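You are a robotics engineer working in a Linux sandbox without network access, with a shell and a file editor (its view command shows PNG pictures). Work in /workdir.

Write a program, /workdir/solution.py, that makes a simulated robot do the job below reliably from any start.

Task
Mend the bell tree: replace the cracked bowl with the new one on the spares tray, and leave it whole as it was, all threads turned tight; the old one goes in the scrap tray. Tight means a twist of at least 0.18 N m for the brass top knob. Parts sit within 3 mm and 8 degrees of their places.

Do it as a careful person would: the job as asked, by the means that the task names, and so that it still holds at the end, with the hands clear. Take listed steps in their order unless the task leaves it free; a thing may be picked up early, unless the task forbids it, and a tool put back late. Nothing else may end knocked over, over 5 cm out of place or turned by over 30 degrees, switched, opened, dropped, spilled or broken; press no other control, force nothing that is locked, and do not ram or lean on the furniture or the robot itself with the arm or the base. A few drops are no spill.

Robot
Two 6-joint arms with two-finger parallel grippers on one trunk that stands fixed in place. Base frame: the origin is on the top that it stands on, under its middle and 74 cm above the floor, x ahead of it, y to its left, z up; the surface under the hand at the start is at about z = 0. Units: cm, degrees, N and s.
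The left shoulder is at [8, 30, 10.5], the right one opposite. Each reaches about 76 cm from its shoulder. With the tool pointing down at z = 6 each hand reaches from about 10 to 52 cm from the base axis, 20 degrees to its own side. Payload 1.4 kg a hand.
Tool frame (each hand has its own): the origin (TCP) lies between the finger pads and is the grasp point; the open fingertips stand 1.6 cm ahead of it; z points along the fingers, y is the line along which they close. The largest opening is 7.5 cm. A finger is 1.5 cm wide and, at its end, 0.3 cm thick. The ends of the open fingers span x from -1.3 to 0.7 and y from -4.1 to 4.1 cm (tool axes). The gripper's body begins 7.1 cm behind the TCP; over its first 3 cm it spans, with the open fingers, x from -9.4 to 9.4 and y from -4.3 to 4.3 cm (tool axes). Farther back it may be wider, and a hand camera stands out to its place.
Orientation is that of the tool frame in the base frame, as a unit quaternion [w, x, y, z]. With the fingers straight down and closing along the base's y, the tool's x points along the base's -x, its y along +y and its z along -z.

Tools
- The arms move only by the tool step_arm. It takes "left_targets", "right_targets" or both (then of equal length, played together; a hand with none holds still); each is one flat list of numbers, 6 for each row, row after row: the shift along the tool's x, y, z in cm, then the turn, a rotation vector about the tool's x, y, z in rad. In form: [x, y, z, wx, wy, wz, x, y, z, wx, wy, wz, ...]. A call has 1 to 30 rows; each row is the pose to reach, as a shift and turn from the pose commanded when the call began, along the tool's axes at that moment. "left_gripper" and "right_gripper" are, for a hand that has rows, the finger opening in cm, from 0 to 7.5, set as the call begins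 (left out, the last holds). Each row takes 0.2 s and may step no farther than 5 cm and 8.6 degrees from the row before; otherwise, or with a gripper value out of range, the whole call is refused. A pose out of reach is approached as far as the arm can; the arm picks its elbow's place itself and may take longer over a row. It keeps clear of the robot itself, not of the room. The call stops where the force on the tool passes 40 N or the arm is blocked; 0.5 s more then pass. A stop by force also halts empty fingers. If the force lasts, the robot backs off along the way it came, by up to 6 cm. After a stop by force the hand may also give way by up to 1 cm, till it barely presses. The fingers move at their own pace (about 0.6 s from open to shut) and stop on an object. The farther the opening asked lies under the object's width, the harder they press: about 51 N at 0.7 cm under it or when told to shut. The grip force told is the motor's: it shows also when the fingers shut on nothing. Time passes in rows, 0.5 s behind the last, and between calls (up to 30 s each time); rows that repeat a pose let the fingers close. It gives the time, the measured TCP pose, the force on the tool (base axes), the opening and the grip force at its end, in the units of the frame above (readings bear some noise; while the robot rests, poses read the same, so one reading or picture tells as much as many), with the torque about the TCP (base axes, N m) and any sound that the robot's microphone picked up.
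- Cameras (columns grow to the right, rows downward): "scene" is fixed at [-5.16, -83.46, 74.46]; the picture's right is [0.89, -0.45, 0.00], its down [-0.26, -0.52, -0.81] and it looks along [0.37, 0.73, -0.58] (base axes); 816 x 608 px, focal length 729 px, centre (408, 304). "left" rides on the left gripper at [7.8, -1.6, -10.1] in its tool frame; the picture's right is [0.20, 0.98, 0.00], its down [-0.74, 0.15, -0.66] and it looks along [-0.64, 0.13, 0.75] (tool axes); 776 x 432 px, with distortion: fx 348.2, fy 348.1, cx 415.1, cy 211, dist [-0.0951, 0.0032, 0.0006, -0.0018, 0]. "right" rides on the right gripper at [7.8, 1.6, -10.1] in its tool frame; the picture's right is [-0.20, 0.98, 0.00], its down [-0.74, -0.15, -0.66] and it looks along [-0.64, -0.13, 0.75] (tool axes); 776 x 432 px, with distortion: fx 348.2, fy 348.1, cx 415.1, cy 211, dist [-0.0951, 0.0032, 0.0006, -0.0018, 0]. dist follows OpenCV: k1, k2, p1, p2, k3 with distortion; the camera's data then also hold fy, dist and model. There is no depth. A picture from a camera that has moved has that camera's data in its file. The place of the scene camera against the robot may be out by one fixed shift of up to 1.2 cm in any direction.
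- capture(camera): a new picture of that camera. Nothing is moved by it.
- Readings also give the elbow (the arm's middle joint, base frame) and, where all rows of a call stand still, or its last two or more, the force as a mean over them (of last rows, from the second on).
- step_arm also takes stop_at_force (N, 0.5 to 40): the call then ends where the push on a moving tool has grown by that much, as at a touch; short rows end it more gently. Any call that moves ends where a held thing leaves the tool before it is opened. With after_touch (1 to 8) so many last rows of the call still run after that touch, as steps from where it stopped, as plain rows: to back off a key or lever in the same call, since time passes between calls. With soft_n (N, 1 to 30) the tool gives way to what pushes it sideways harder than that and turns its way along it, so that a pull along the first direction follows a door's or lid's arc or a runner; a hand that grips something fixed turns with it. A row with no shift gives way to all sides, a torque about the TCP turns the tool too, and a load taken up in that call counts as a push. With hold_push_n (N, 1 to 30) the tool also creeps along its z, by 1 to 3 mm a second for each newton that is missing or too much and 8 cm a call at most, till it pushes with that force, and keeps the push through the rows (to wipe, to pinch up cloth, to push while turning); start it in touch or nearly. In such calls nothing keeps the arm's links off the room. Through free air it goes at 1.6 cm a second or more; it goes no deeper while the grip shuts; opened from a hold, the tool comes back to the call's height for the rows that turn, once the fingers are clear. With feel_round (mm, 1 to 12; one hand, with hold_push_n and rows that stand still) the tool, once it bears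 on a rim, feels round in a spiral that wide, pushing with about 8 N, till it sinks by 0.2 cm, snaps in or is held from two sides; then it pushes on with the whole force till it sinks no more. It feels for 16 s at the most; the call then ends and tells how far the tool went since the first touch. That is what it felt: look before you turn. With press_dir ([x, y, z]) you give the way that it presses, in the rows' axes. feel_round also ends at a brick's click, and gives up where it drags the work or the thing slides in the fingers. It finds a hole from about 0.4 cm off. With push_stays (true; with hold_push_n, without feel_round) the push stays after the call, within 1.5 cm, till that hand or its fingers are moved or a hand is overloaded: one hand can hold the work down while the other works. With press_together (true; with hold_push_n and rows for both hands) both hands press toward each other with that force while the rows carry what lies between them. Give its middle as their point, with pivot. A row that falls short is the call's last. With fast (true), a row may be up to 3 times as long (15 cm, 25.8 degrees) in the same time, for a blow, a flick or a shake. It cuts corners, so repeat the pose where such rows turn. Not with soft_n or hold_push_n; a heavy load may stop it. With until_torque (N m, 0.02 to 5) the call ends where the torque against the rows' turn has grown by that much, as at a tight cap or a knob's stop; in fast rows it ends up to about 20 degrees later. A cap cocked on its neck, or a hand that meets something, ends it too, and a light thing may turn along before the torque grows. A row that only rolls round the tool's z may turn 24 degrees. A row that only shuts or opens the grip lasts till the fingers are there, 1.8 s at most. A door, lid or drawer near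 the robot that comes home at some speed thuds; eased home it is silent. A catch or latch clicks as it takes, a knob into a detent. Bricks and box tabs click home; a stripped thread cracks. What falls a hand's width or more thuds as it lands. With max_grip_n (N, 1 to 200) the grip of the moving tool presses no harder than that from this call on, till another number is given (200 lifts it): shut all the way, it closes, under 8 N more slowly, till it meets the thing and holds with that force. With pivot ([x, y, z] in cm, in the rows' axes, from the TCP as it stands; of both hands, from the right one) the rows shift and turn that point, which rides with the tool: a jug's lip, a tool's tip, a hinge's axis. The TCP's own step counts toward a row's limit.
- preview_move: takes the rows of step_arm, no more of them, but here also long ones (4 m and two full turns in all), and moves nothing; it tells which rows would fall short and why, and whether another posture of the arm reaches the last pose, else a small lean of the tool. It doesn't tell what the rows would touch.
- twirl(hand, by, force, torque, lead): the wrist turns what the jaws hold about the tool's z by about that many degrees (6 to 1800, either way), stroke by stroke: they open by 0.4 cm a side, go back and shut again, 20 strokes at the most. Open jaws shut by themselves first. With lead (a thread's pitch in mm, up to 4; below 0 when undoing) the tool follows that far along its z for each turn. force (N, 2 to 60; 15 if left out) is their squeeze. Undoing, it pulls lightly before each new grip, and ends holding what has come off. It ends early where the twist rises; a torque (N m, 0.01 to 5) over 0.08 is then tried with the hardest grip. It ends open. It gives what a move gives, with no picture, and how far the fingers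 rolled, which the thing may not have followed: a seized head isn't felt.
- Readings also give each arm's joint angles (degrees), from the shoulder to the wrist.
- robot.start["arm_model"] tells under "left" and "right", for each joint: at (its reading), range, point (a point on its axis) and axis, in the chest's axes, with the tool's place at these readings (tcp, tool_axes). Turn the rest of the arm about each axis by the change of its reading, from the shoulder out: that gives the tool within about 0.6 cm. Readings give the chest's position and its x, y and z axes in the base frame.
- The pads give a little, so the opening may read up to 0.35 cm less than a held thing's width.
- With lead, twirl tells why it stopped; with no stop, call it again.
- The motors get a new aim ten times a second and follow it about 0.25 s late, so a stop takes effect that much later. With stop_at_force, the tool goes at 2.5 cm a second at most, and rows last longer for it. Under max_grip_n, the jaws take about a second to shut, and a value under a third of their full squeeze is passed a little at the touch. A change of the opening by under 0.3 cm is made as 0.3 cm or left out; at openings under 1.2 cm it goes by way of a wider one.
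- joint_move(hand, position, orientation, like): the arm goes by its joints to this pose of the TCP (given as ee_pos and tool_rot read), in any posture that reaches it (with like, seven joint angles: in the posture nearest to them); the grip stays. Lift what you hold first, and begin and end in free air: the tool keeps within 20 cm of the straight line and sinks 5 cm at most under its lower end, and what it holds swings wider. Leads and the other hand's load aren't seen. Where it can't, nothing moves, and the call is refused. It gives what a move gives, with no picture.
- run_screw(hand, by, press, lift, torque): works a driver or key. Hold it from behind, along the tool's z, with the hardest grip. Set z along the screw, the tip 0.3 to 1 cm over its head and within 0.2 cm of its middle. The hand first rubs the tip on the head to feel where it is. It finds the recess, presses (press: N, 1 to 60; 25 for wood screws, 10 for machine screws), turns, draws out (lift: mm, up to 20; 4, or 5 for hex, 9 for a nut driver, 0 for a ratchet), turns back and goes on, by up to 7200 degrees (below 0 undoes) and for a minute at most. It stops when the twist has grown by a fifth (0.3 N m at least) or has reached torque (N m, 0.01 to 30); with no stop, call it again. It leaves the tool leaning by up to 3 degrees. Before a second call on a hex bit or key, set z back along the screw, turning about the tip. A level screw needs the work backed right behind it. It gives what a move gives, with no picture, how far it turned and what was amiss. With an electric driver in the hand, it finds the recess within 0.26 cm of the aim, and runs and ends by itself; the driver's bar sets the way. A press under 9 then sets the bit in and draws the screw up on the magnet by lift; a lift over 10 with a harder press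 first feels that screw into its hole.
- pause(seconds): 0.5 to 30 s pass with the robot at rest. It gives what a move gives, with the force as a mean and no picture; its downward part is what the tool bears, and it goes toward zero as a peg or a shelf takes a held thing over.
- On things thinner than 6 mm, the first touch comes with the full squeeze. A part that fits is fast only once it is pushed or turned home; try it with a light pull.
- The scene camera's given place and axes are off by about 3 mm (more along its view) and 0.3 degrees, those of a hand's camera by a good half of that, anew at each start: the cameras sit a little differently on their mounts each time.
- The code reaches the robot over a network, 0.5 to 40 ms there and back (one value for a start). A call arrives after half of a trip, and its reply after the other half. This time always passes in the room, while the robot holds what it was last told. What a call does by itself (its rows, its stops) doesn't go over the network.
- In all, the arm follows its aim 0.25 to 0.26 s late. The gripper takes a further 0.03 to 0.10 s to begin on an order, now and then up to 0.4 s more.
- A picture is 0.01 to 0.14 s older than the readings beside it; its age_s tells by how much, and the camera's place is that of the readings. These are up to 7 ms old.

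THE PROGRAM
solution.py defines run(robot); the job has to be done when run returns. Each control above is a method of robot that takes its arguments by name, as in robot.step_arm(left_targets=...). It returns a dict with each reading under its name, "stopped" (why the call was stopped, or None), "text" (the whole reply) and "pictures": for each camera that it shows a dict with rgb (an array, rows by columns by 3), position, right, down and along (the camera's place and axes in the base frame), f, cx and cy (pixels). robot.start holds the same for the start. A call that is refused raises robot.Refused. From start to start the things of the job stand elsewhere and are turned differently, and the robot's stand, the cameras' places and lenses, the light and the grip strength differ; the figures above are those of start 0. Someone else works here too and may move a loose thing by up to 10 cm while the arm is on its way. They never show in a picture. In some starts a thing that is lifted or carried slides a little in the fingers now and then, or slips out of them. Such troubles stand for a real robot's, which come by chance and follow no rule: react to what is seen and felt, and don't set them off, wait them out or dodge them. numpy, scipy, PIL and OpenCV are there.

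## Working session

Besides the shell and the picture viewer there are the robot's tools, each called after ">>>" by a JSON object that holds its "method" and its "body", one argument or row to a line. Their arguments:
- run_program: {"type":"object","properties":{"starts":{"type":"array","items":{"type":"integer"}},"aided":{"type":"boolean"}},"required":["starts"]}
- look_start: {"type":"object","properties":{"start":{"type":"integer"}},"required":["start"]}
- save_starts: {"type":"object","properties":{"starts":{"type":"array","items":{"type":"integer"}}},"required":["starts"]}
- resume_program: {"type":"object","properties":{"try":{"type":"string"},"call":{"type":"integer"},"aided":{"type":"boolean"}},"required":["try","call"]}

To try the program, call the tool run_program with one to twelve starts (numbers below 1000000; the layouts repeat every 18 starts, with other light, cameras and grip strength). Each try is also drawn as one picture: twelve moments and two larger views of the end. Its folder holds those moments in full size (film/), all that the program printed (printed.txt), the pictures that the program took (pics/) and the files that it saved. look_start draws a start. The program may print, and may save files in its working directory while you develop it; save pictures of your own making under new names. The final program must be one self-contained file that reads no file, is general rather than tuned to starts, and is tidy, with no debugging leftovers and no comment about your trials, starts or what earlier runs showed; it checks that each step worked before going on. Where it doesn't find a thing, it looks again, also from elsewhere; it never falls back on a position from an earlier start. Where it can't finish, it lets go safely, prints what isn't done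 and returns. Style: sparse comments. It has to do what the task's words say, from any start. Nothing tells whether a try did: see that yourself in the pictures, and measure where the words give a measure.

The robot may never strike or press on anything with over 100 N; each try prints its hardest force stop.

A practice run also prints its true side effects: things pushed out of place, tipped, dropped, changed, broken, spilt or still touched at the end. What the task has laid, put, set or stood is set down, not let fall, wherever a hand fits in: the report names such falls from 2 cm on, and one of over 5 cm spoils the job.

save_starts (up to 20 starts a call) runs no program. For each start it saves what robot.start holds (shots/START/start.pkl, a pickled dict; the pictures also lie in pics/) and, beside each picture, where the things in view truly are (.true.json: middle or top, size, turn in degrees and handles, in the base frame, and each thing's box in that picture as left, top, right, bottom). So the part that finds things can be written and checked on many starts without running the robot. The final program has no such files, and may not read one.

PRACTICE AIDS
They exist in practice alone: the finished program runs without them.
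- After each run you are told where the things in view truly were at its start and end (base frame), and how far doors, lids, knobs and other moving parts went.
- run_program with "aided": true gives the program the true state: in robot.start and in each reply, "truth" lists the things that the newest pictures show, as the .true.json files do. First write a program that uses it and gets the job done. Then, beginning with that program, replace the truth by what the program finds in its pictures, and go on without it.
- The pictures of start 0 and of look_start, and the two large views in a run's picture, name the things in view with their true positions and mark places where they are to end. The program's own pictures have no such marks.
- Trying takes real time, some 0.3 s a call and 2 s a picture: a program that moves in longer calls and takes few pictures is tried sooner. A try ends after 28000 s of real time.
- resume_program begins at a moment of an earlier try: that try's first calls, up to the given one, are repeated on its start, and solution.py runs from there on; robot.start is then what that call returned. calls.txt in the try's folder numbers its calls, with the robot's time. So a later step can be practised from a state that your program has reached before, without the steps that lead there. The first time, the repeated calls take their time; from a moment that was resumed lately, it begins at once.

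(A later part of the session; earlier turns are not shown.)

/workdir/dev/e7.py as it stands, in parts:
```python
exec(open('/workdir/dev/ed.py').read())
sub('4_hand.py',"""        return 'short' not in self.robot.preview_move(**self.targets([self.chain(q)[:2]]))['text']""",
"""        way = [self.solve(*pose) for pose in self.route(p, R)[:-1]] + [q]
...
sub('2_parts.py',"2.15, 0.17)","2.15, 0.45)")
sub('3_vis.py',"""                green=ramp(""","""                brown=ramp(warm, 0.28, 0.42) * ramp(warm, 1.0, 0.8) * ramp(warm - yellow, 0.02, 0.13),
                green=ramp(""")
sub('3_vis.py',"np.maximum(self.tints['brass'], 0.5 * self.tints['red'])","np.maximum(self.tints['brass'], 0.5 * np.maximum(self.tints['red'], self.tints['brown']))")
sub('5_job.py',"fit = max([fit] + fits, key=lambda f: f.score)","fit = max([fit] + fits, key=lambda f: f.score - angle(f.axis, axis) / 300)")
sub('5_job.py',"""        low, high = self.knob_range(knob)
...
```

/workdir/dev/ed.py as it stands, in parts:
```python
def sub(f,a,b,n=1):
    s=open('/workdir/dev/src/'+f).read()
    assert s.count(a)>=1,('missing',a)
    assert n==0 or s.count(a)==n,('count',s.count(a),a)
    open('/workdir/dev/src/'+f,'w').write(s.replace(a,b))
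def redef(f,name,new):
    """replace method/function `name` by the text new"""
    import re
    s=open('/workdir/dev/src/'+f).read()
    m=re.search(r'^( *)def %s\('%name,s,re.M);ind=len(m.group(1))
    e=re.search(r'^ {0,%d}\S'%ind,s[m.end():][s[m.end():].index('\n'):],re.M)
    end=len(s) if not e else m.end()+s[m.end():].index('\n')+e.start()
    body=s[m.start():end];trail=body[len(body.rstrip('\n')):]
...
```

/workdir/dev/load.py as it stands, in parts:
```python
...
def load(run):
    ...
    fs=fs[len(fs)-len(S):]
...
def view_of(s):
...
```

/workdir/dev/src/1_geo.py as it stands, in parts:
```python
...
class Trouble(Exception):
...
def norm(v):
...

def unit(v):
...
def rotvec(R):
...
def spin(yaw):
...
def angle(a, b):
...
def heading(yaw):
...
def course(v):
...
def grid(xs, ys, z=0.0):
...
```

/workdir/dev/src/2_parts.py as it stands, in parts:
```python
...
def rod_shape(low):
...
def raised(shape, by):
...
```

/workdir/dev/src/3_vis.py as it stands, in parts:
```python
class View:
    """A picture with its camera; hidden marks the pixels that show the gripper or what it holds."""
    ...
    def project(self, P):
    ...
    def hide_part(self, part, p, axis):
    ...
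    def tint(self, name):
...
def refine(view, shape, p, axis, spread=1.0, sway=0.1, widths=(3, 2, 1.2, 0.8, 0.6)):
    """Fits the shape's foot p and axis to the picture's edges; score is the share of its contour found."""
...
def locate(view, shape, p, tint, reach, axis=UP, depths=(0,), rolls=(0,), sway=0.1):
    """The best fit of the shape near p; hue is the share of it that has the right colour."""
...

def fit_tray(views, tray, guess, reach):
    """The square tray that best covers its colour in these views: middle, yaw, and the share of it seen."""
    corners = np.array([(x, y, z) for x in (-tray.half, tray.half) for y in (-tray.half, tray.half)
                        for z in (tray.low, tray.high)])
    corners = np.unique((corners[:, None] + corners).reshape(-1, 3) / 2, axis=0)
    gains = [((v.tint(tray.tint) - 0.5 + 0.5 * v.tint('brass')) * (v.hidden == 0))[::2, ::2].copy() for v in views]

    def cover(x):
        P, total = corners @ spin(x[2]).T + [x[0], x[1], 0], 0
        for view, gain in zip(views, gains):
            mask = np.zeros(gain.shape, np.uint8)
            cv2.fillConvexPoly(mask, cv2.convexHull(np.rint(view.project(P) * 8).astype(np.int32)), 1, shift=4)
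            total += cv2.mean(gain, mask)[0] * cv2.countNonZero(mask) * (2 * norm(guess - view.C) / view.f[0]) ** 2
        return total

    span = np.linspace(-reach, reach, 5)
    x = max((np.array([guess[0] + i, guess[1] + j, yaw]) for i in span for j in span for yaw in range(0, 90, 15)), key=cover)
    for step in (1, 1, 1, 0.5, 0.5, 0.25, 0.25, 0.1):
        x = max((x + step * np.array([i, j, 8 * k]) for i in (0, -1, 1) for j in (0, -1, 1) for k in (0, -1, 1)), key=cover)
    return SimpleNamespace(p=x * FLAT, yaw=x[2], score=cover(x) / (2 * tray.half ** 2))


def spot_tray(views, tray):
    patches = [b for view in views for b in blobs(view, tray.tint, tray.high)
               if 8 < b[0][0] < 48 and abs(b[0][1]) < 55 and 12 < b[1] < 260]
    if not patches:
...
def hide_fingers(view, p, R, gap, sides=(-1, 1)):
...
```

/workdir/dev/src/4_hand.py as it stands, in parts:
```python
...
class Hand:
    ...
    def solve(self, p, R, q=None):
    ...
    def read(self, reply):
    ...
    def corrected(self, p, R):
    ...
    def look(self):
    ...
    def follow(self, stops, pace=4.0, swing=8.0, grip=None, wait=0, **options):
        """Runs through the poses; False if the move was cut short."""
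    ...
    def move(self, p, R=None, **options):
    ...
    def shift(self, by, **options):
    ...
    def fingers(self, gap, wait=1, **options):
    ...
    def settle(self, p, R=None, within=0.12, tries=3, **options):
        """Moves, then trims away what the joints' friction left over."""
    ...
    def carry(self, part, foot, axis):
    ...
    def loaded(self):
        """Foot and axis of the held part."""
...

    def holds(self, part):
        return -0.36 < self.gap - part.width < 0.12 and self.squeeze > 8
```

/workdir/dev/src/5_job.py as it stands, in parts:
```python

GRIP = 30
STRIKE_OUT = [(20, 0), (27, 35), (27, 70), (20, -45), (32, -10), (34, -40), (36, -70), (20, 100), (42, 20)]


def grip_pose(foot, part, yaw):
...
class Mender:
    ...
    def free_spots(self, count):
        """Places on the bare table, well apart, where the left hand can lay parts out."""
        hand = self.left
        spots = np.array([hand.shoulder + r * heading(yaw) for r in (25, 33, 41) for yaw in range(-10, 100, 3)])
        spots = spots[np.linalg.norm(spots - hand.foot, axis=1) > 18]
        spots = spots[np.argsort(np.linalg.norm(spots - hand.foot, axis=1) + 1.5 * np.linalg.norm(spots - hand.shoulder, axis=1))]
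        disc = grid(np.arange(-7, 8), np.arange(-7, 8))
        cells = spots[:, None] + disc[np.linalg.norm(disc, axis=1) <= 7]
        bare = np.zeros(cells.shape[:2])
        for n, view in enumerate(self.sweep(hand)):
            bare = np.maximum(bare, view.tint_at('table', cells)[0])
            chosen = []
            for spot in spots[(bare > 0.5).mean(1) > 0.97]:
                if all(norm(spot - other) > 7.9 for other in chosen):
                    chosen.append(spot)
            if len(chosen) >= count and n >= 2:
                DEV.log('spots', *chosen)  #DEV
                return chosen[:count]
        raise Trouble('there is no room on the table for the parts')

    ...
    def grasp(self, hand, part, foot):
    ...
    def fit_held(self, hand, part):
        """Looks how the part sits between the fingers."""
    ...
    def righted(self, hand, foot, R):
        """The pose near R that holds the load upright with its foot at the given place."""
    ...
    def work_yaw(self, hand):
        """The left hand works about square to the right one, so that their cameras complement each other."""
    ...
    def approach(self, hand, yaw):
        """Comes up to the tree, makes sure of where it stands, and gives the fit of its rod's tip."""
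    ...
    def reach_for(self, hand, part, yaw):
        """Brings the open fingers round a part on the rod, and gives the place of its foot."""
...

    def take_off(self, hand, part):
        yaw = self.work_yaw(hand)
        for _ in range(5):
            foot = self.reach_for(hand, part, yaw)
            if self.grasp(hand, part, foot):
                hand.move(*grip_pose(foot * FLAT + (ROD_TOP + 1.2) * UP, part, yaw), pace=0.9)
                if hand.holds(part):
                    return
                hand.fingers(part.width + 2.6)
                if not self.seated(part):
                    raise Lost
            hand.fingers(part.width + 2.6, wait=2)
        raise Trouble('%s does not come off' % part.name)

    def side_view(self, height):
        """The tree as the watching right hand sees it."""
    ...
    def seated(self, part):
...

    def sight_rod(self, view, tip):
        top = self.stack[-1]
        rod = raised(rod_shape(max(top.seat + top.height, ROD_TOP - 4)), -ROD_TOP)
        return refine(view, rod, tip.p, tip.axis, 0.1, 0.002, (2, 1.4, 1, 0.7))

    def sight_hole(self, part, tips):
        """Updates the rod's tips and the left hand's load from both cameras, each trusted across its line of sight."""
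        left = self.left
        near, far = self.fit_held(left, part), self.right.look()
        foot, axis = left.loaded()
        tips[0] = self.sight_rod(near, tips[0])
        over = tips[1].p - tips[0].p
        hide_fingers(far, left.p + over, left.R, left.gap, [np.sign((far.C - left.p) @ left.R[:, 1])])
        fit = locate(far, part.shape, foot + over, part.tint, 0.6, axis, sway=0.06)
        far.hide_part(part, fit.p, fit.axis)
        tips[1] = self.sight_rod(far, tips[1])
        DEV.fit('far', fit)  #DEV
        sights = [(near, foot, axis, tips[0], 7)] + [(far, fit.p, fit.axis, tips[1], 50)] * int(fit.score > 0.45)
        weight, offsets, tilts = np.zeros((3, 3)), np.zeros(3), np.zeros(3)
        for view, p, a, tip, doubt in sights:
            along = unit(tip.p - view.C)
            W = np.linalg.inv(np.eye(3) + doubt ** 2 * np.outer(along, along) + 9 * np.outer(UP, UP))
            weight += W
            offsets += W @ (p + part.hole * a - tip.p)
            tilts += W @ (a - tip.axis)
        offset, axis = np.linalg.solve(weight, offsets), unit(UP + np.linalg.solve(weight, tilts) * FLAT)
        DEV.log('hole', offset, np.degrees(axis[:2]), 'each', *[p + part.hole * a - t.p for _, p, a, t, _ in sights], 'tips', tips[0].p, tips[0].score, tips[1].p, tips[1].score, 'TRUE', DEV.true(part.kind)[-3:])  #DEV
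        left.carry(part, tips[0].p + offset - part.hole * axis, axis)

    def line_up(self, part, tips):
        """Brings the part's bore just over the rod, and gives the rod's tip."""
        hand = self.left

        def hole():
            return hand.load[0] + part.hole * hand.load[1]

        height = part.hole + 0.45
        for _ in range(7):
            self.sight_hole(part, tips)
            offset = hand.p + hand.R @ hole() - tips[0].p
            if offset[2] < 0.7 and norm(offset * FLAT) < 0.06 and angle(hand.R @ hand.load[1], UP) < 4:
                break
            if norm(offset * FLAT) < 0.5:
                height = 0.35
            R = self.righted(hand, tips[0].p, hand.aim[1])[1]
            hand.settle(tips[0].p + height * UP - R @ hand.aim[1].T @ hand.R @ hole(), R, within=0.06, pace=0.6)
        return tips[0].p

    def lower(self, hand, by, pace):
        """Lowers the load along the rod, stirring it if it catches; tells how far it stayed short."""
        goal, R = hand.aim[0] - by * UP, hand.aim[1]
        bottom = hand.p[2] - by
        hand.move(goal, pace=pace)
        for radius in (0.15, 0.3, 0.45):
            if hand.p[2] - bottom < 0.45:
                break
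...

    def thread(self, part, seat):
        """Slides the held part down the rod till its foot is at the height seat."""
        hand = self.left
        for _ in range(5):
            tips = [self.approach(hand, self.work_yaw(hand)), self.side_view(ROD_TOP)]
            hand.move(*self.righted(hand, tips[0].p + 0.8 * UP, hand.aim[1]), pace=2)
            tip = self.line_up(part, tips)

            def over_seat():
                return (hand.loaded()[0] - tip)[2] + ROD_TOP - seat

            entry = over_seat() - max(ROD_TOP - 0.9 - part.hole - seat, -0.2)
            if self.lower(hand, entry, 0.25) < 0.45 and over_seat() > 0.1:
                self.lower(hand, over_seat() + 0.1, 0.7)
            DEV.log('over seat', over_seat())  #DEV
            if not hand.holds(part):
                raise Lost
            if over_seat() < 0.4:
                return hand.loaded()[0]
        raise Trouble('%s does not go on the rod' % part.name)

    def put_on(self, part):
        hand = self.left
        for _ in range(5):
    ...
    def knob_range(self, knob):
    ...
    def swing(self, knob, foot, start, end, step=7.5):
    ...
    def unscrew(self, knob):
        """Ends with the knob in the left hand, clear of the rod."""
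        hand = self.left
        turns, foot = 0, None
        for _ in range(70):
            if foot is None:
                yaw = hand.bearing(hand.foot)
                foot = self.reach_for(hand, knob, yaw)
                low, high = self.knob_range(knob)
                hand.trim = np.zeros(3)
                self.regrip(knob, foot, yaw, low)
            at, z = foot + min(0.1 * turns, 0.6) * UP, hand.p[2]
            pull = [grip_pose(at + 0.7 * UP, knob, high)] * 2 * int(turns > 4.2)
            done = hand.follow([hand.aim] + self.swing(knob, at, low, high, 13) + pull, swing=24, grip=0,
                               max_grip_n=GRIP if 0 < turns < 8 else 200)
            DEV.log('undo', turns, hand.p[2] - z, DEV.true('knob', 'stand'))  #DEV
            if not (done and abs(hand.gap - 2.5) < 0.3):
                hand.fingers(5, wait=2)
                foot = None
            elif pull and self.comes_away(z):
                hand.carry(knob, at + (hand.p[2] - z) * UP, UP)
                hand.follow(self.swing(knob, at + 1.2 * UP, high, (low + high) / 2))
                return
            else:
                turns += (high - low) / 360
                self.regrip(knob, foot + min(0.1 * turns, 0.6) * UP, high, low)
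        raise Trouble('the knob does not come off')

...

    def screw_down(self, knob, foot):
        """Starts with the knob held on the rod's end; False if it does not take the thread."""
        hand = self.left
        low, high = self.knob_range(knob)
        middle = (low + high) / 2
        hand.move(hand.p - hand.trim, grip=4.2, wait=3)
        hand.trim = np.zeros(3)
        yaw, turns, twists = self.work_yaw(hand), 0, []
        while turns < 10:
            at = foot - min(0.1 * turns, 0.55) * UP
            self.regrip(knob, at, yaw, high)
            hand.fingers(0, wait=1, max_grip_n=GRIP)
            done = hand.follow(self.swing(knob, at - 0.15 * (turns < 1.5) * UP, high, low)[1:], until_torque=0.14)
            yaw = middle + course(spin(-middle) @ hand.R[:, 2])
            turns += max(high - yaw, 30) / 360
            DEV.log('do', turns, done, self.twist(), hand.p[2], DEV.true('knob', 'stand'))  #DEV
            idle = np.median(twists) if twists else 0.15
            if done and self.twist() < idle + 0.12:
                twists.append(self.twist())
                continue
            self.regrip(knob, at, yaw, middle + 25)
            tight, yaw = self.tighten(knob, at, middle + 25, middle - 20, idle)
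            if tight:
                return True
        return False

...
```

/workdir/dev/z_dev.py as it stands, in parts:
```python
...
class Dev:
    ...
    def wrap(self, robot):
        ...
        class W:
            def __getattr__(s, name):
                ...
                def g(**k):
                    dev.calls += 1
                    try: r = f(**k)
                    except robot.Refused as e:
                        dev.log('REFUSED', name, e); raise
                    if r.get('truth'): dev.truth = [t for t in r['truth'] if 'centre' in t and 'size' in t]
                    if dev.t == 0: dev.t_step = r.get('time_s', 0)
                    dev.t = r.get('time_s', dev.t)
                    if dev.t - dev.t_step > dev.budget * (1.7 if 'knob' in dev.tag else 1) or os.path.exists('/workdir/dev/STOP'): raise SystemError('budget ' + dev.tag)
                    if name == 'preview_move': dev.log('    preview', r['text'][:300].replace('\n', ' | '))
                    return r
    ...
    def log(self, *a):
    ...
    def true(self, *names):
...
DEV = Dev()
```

View /workdir/pics/z.png

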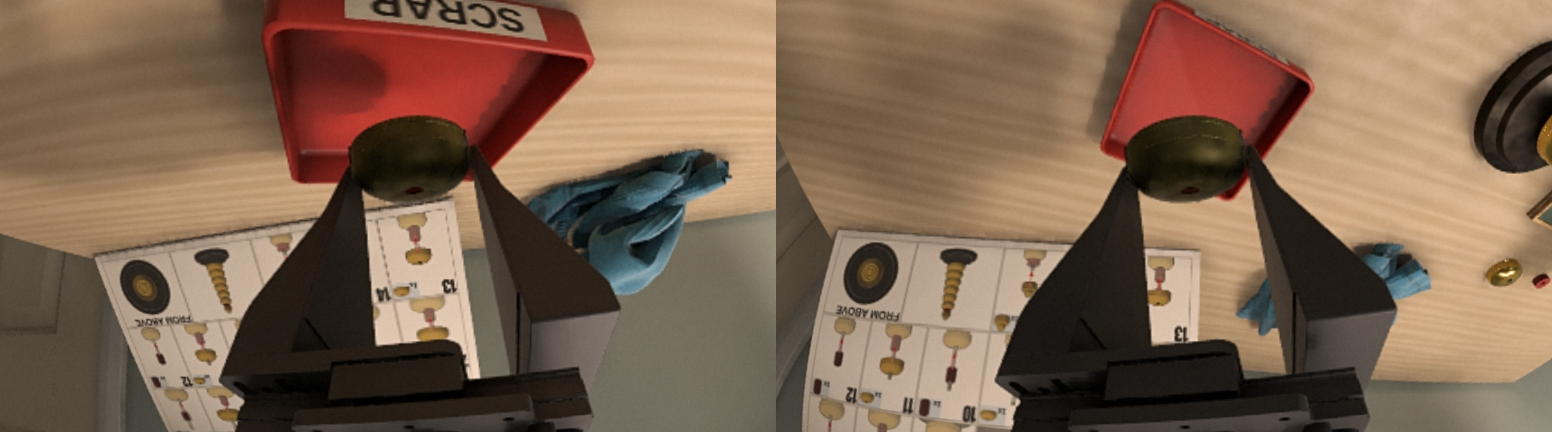

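```bash
cd /workdir/dev; cat > e8.py <<'E'
exec(open('/workdir/dev/ed.py').read())
redef('3_vis.py','fit_tray','''
def fit_tray(views, tray, guess, reach):
    """The square tray that best covers its colour in these views: middle, yaw, and the share of it seen."""
    span = np.linspace(-tray.half, tray.half, 3)
    rim = grid(span, span, tray.high)
    terms = []
    for view in views:
        gain = ((view.tint(tray.tint) - 0.5 + 0.5 * view.tint('brass')) * (view.hidden == 0))[::2, ::2]
        # The walls may bear a label, so a wrong colour counts only within the rim.
        terms += [(view, np.vstack([rim, grid(span, span, tray.low)]), np.maximum(gain, 0)), (view, rim, np.minimum(gain, 0))]

    def cover(x):
        total = 0
        for view, corners, gain in terms:
            uv, mask = view.project(corners @ spin(x[2]).T + x * FLAT), np.zeros(gain.shape, np.uint8)
            cv2.fillConvexPoly(mask, cv2.convexHull(np.rint(uv * 8).astype(np.int32)), 1, shift=4)
            total += cv2.mean(gain, mask)[0] * cv2.countNonZero(mask) * (2 * norm(guess - view.C) / view.f[0]) ** 2
        return total

    span = np.linspace(-reach, reach, 5)
    x = max((np.array([guess[0] + i, guess[1] + j, yaw]) for i in span for j in span for yaw in range(0, 90, 15)), key=cover)
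    for step in (1, 1, 1, 0.5, 0.5, 0.25, 0.25, 0.1):
        x = max((x + step * np.array([i, j, 8 * k]) for i in (0, -1, 1) for j in (0, -1, 1) for k in (0, -1, 1)), key=cover)
    return SimpleNamespace(p=x * FLAT, yaw=x[2], score=cover(x) / (2 * tray.half ** 2))
''')
sub('5_job.py',"for r in (25, 33, 41) for yaw in range(-10, 100, 3)","for r in (26.5, 34.5, 42.5) for yaw in range(-10, 91, 3)")
sub('5_job.py',"+ 1.5 * np.linalg.norm(spots - hand.shoulder","+ np.linalg.norm(spots - hand.shoulder")
redef('5_job.py','take_off','''
    def comes_alone(self, hand, foot):
        """With the top part lifted a little from foot: whether the next one has stayed, rather than cling to it."""
        below, part = self.stack[-2:]
        view = hand.look()
        view.hide_part(part, *hand.loaded())
        stayed, came = (locate(view, below.shape, p + (below.seat - part.seat) * UP, below.tint, 0.3, sway=0.04)
                        for p in (foot, hand.loaded()[0]))
        DEV.fit('stayed', stayed); DEV.fit('came', came)  #DEV
        return stayed.score * stayed.hue > 0.7 * came.score * came.hue

    def take_off(self, hand, part):
        yaw, foot = self.work_yaw(hand), None
        for _ in range(14):
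            if foot is None:
                foot = self.reach_for(hand, part, yaw)
            if self.grasp(hand, part, foot) and hand.shift(1.6 * UP, pace=0.9) and hand.holds(part):
                if not self.comes_alone(hand, foot):
                    DEV.log('NOTE clings')  #DEV
                    hand.shift(-1.6 * UP, pace=0.9)
                    hand.fingers(part.width + 1.2, wait=2)
                    continue
                hand.move(*grip_pose(foot * FLAT + (ROD_TOP + 1.2) * UP, part, yaw), pace=0.9)
                if hand.holds(part):
                    return
                hand.fingers(part.width + 2.6)
                if not self.seated(part):
                    raise Lost
            hand.fingers(part.width + 2.6, wait=2)
            foot = None
        raise Trouble('%s does not come off' % part.name)
''')
redef('5_job.py','sight_hole','''
    def sight_hole(self, part, tips):
        """Updates the left hand's load from both cameras, each trusted across its line of sight."""
        left = self.left
        near, far = self.fit_held(left, part), self.right.look()
        foot, axis = left.loaded()
        over = tips[1].p - tips[0].p
        hide_fingers(far, left.p + over, left.R, left.gap, [np.sign((far.C - left.p) @ left.R[:, 1])])
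        fit = locate(far, part.shape, foot + over, part.tint, 0.6, axis, sway=0.06)
        far.hide_part(part, fit.p, fit.axis)
        self.sight_rod(near, tips[0])
        self.sight_rod(far, tips[1])
        DEV.fit('far', fit)  #DEV
        sights = [(near, foot, axis, tips[0], 7)] + [(far, fit.p, fit.axis, tips[1], 50)] * int(fit.score > 0.45)
        weight, offsets, tilts = np.zeros((3, 3)), np.zeros(3), np.zeros(3)
        for view, p, a, tip, doubt in sights:
            along = unit(tip.p - view.C)
            W = np.linalg.inv(np.eye(3) + doubt ** 2 * np.outer(along, along) + 9 * np.outer(UP, UP))
            weight += W
            offsets += W @ (p + part.hole * a - tip.p)
            tilts += W @ (a - tip.axis)
        offset, axis = np.linalg.solve(weight, offsets), unit(UP + np.linalg.solve(weight, tilts) * FLAT)
        DEV.log('hole', offset, np.degrees(axis[:2]), 'each', *[p + part.hole * a - t.p for _, p, a, t, _ in sights], 'tips', tips[0].p, tips[1].p, 'TRUE', [t for t in DEV.true(part.kind, 'stand') if t[2][2] > 19 or t[1] > 10])  #DEV
        left.carry(part, tips[0].p + offset - part.hole * axis, axis)
''')
redef('5_job.py','sight_rod','''
    def sight_rod(self, view, tip):
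        """Corrects the rod's tip sideways in the picture."""
        top = self.stack[-1]
        rod = raised(rod_shape(max(top.seat + top.height, ROD_TOP - 4)), -ROD_TOP)
        fit = refine(view, rod, tip.p, tip.axis, 0.1, 0.002, (2, 1.4, 1, 0.7))
        aside = unit(np.cross(tip.p - view.C, UP))
        if fit.score > 0.4:
            tip.p = tip.p + aside * (aside @ (fit.p - tip.p))
''')
redef('5_job.py','line_up','''
    def line_up(self, part, tips):
        """Brings the part's bore just over the rod, and gives the rod's tip."""
        hand = self.left
        height = part.hole + 0.65
        for n in range(6):
            self.sight_hole(part, tips)
            offset = hand.bore() - tips[0].p
            if n and offset[2] < 0.95 and norm(offset * FLAT) < 0.25 and angle(hand.loaded()[1], UP) < 4:
                break
            if norm(offset * FLAT) < 0.5:
                height = 0.65
            R = self.righted(hand, tips[0].p, hand.aim[1])[1]
            hand.settle(tips[0].p + height * UP - R @ hand.aim[1].T @ (hand.bore() - hand.p), R, tries=1, pace=0.6)
        return tips[0].p

    def creep(self, target):
        """Brings the bore down to the target in short steps, steering out the drift that the joints' friction causes."""
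        hand = self.left
        for _ in range(10):
            miss = target - hand.bore()
            if miss[2] > -0.08 and norm(miss * FLAT) < 0.05:
                break
            hand.shift(0.8 * miss * FLAT + max(miss[2], -0.17) * UP)
        DEV.log('crept', _, miss, [t for t in DEV.true(hand.part.kind, 'stand') if t[2][2] > 19 or t[1] > 10])  #DEV
''')
redef('5_job.py','lower','''
    def lower(self, by, pace):
        """Lowers the load along the rod, stirring it if it catches; tells whether it got there."""
        hand = self.left
        goal, R = hand.aim[0] - by * UP, hand.aim[1]
        bottom = hand.p[2] - by
        hand.move(goal, pace=pace)
        for radius in (0.25, 0.5):
            if hand.p[2] - bottom > 0.35:
                DEV.log('stir', radius, hand.p[2] - bottom)  #DEV
                hand.follow([(goal + radius * heading(a), R) for a in range(0, 450, 45)] + [(goal, R)])
        return hand.p[2] - bottom < 0.35
''')
redef('5_job.py','thread','''
    def thread(self, part, seat):
        """Slides the held part down the rod till its foot is at the height seat, and gives the place of that foot."""
        def over_seat():
            return (hand.loaded()[0] - tip)[2] + ROD_TOP - seat

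        hand = self.left
        for n in range(10):
            if n % 5 == 0:
                tips = [self.approach(hand, self.work_yaw(hand)), self.side_view(ROD_TOP)]
            hand.move(*self.righted(hand, tips[0].p + 0.8 * UP, hand.aim[1]), pace=2)
            tip = self.line_up(part, tips)
            self.creep(tip + 0.2 * UP + 0.11 * (n > 0) * heading(137 * n))
            going = self.lower(min(over_seat() + 0.15, 0.85), 0.25)
            while going and over_seat() > 0.3:
                going = self.lower(min(over_seat() + 0.1, 2.5), 0.7)
            DEV.log('over seat', over_seat())  #DEV
            if not hand.holds(part):
                raise Lost
            if over_seat() < 0.35:
                return hand.loaded()[0]
        raise Trouble('%s does not go on the rod' % part.name)
''')
sub('4_hand.py','''    def holds(self''','''    def bore(self):
        foot, axis = self.loaded()
        return foot + self.part.hole * axis

    def holds(self''')
redef('5_job.py','tighten','''
    def tighten(self, knob, foot, start, end):
        """Turns in small steps, first idle and then with the hardest grip; tells whether the knob is tight."""
        def twist(yaw):
            hand.move(*grip_pose(foot, knob, yaw))
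            DEV.log('tighten', yaw, hand.torque[2], np.degrees(rotvec(hand.R @ hand.aim[1].T)[2]), DEV.true('knob', 'stand'))  #DEV
            return (hand.torque[2] + WRIST_STIFFNESS * np.degrees(rotvec(hand.R @ hand.aim[1].T)[2])) / 2

        hand, yaws = self.left, np.arange(start - 3, end, -3)
        friction = np.mean([twist(yaw) for yaw in yaws[:5]][1:])
        hand.fingers(0, wait=2, max_grip_n=200)
        excess = 0
        for yaw in yaws[5:]:
            excess += max(twist(yaw) - friction - TIGHT, 0)
            if excess > 0.7:
                return True
        return False
''')
redef('5_job.py','twist','')
sub('5_job.py','GRIP = 30\n','GRIP = 30\nTIGHT = 0.2\nWRIST_STIFFNESS = 0.2  # N m for each degree that the hand trails its command\n')
redef('5_job.py','regrip','''
    def regrip(self, knob, foot, yaw):
        hand = self.left
        return hand.follow([hand.aim] + self.swing(knob, foot, course(hand.aim[1][:, 2]), yaw, 20), swing=24, grip=4.2)
''')
sub('5_job.py',"self.regrip(knob, foot, yaw, low)","self.regrip(knob, foot, low)")
sub('5_job.py',"0.6) * UP, high, low)","0.6) * UP, low)")
redef('5_job.py','screw_down','''
    def screw_down(self, knob, foot):
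        """Starts with the knob held on the rod's end; False if it does not take the thread."""
        hand = self.left
        low, high = self.knob_range(knob)
        hand.move(hand.p - hand.trim, grip=4.2, wait=3)
        hand.trim = np.zeros(3)
        turns = 0
        while turns < 10:
            at = foot - min(0.1 * turns, 0.55) * UP
            self.regrip(knob, at, high)
            hand.fingers(0, wait=1, max_grip_n=GRIP)
            free = hand.follow(self.swing(knob, at - 0.15 * (turns < 1.5) * UP, high, low)[1:], until_torque=0.14)
            turns += max(high - course(hand.R[:, 2]), 30) / 360
            DEV.log('do', turns, free, hand.p[2], DEV.true('knob', 'stand'))  #DEV
            if not free:
                self.regrip(knob, at, high - 10)
                if self.tighten(knob, at, high - 10, max(low, high - 80)):
                    return True
        return False
''')
E
python3 e8.py; sed -i "s/(1.7 if 'knob'/(2.6 if 'knob'/" z_dev.py; python3 fake.py 1 | tail -5; python3 - <<'E'
exec(open('/workdir/dev/lib2.py').read())
import types
sys.modules['<run_path>']=sys.modules['__main__']
job=pickle.load(open('/workdir/runs/010_start1/ck110.pkl','rb'));h=job.left
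s=load('010_start1')[23]; h.q=s['q']
for n in (148,166):
    pic=json.load(open(f'/workdir/runs/011_start1/pics/{n}_left.json')); pic['rgb']=np.array(Image.open(f'/workdir/runs/011_start1/pics/{n}_left.png').convert('RGB'))
    v=View(pic); v.C,R=h.corrected(v.C-s['Rt']@h.mount,v.R.T); v.R=R.T
    p=s['p']+v.C-s['C']; hide_fingers(v,p,s['Rt'],2.04)
    foot=np.array([17.68,4.15,18.03]); up=foot+1.5*UP; part=job.stack[-1]; below=job.stack[-2]
    v.hide_part(part,up,UP)
    for q in (foot,up):
        f=locate(v,below.shape,q+(below.seat-part.seat)*UP,below.tint,0.3,sway=0.04); print(n,f.p,f.score,f.hue,f.support)
S=load('010_start0')
for i in (43,44,45):
    v=view_of(S[i]); print(fit_tray([v],SCRAP_TRAY,np.array([29.4,-18.7,0]),1))
E
```

```text
start 1
The bell tree is mended.
  t 563 calls 468 pics 114 turns 0.0 scrap [-0.1 -0.1  0.4] bad [('the knob', array([16.5,  4.4, 18.8]))]
  real 27
148 [17.94  4.46 16.3 ] 0.35112370614172206 0.6793592 5.572483969447707
148 [17.69  4.13 17.64] 0.8257628749399168 0.9629315 46.7928958696526
166 [17.6   4.18 16.17] 0.7872184989996935 0.94007295 55.05569038696539
166 [17.19  4.37 18.22] 0.35197297351807233 0.40587598 4.62559464310844
namespace(p=array([ 29.05, -18.6 ,   0.  ]), yaw=75.8, score=0.609811652512115)
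namespace(p=array([ 29.25, -18.8 ,   0.  ]), yaw=78.2, score=0.664983710974255)
namespace(p=array([ 29.3 , -18.45,   0.  ]), yaw=78.2, score=0.6449825808152422)
```

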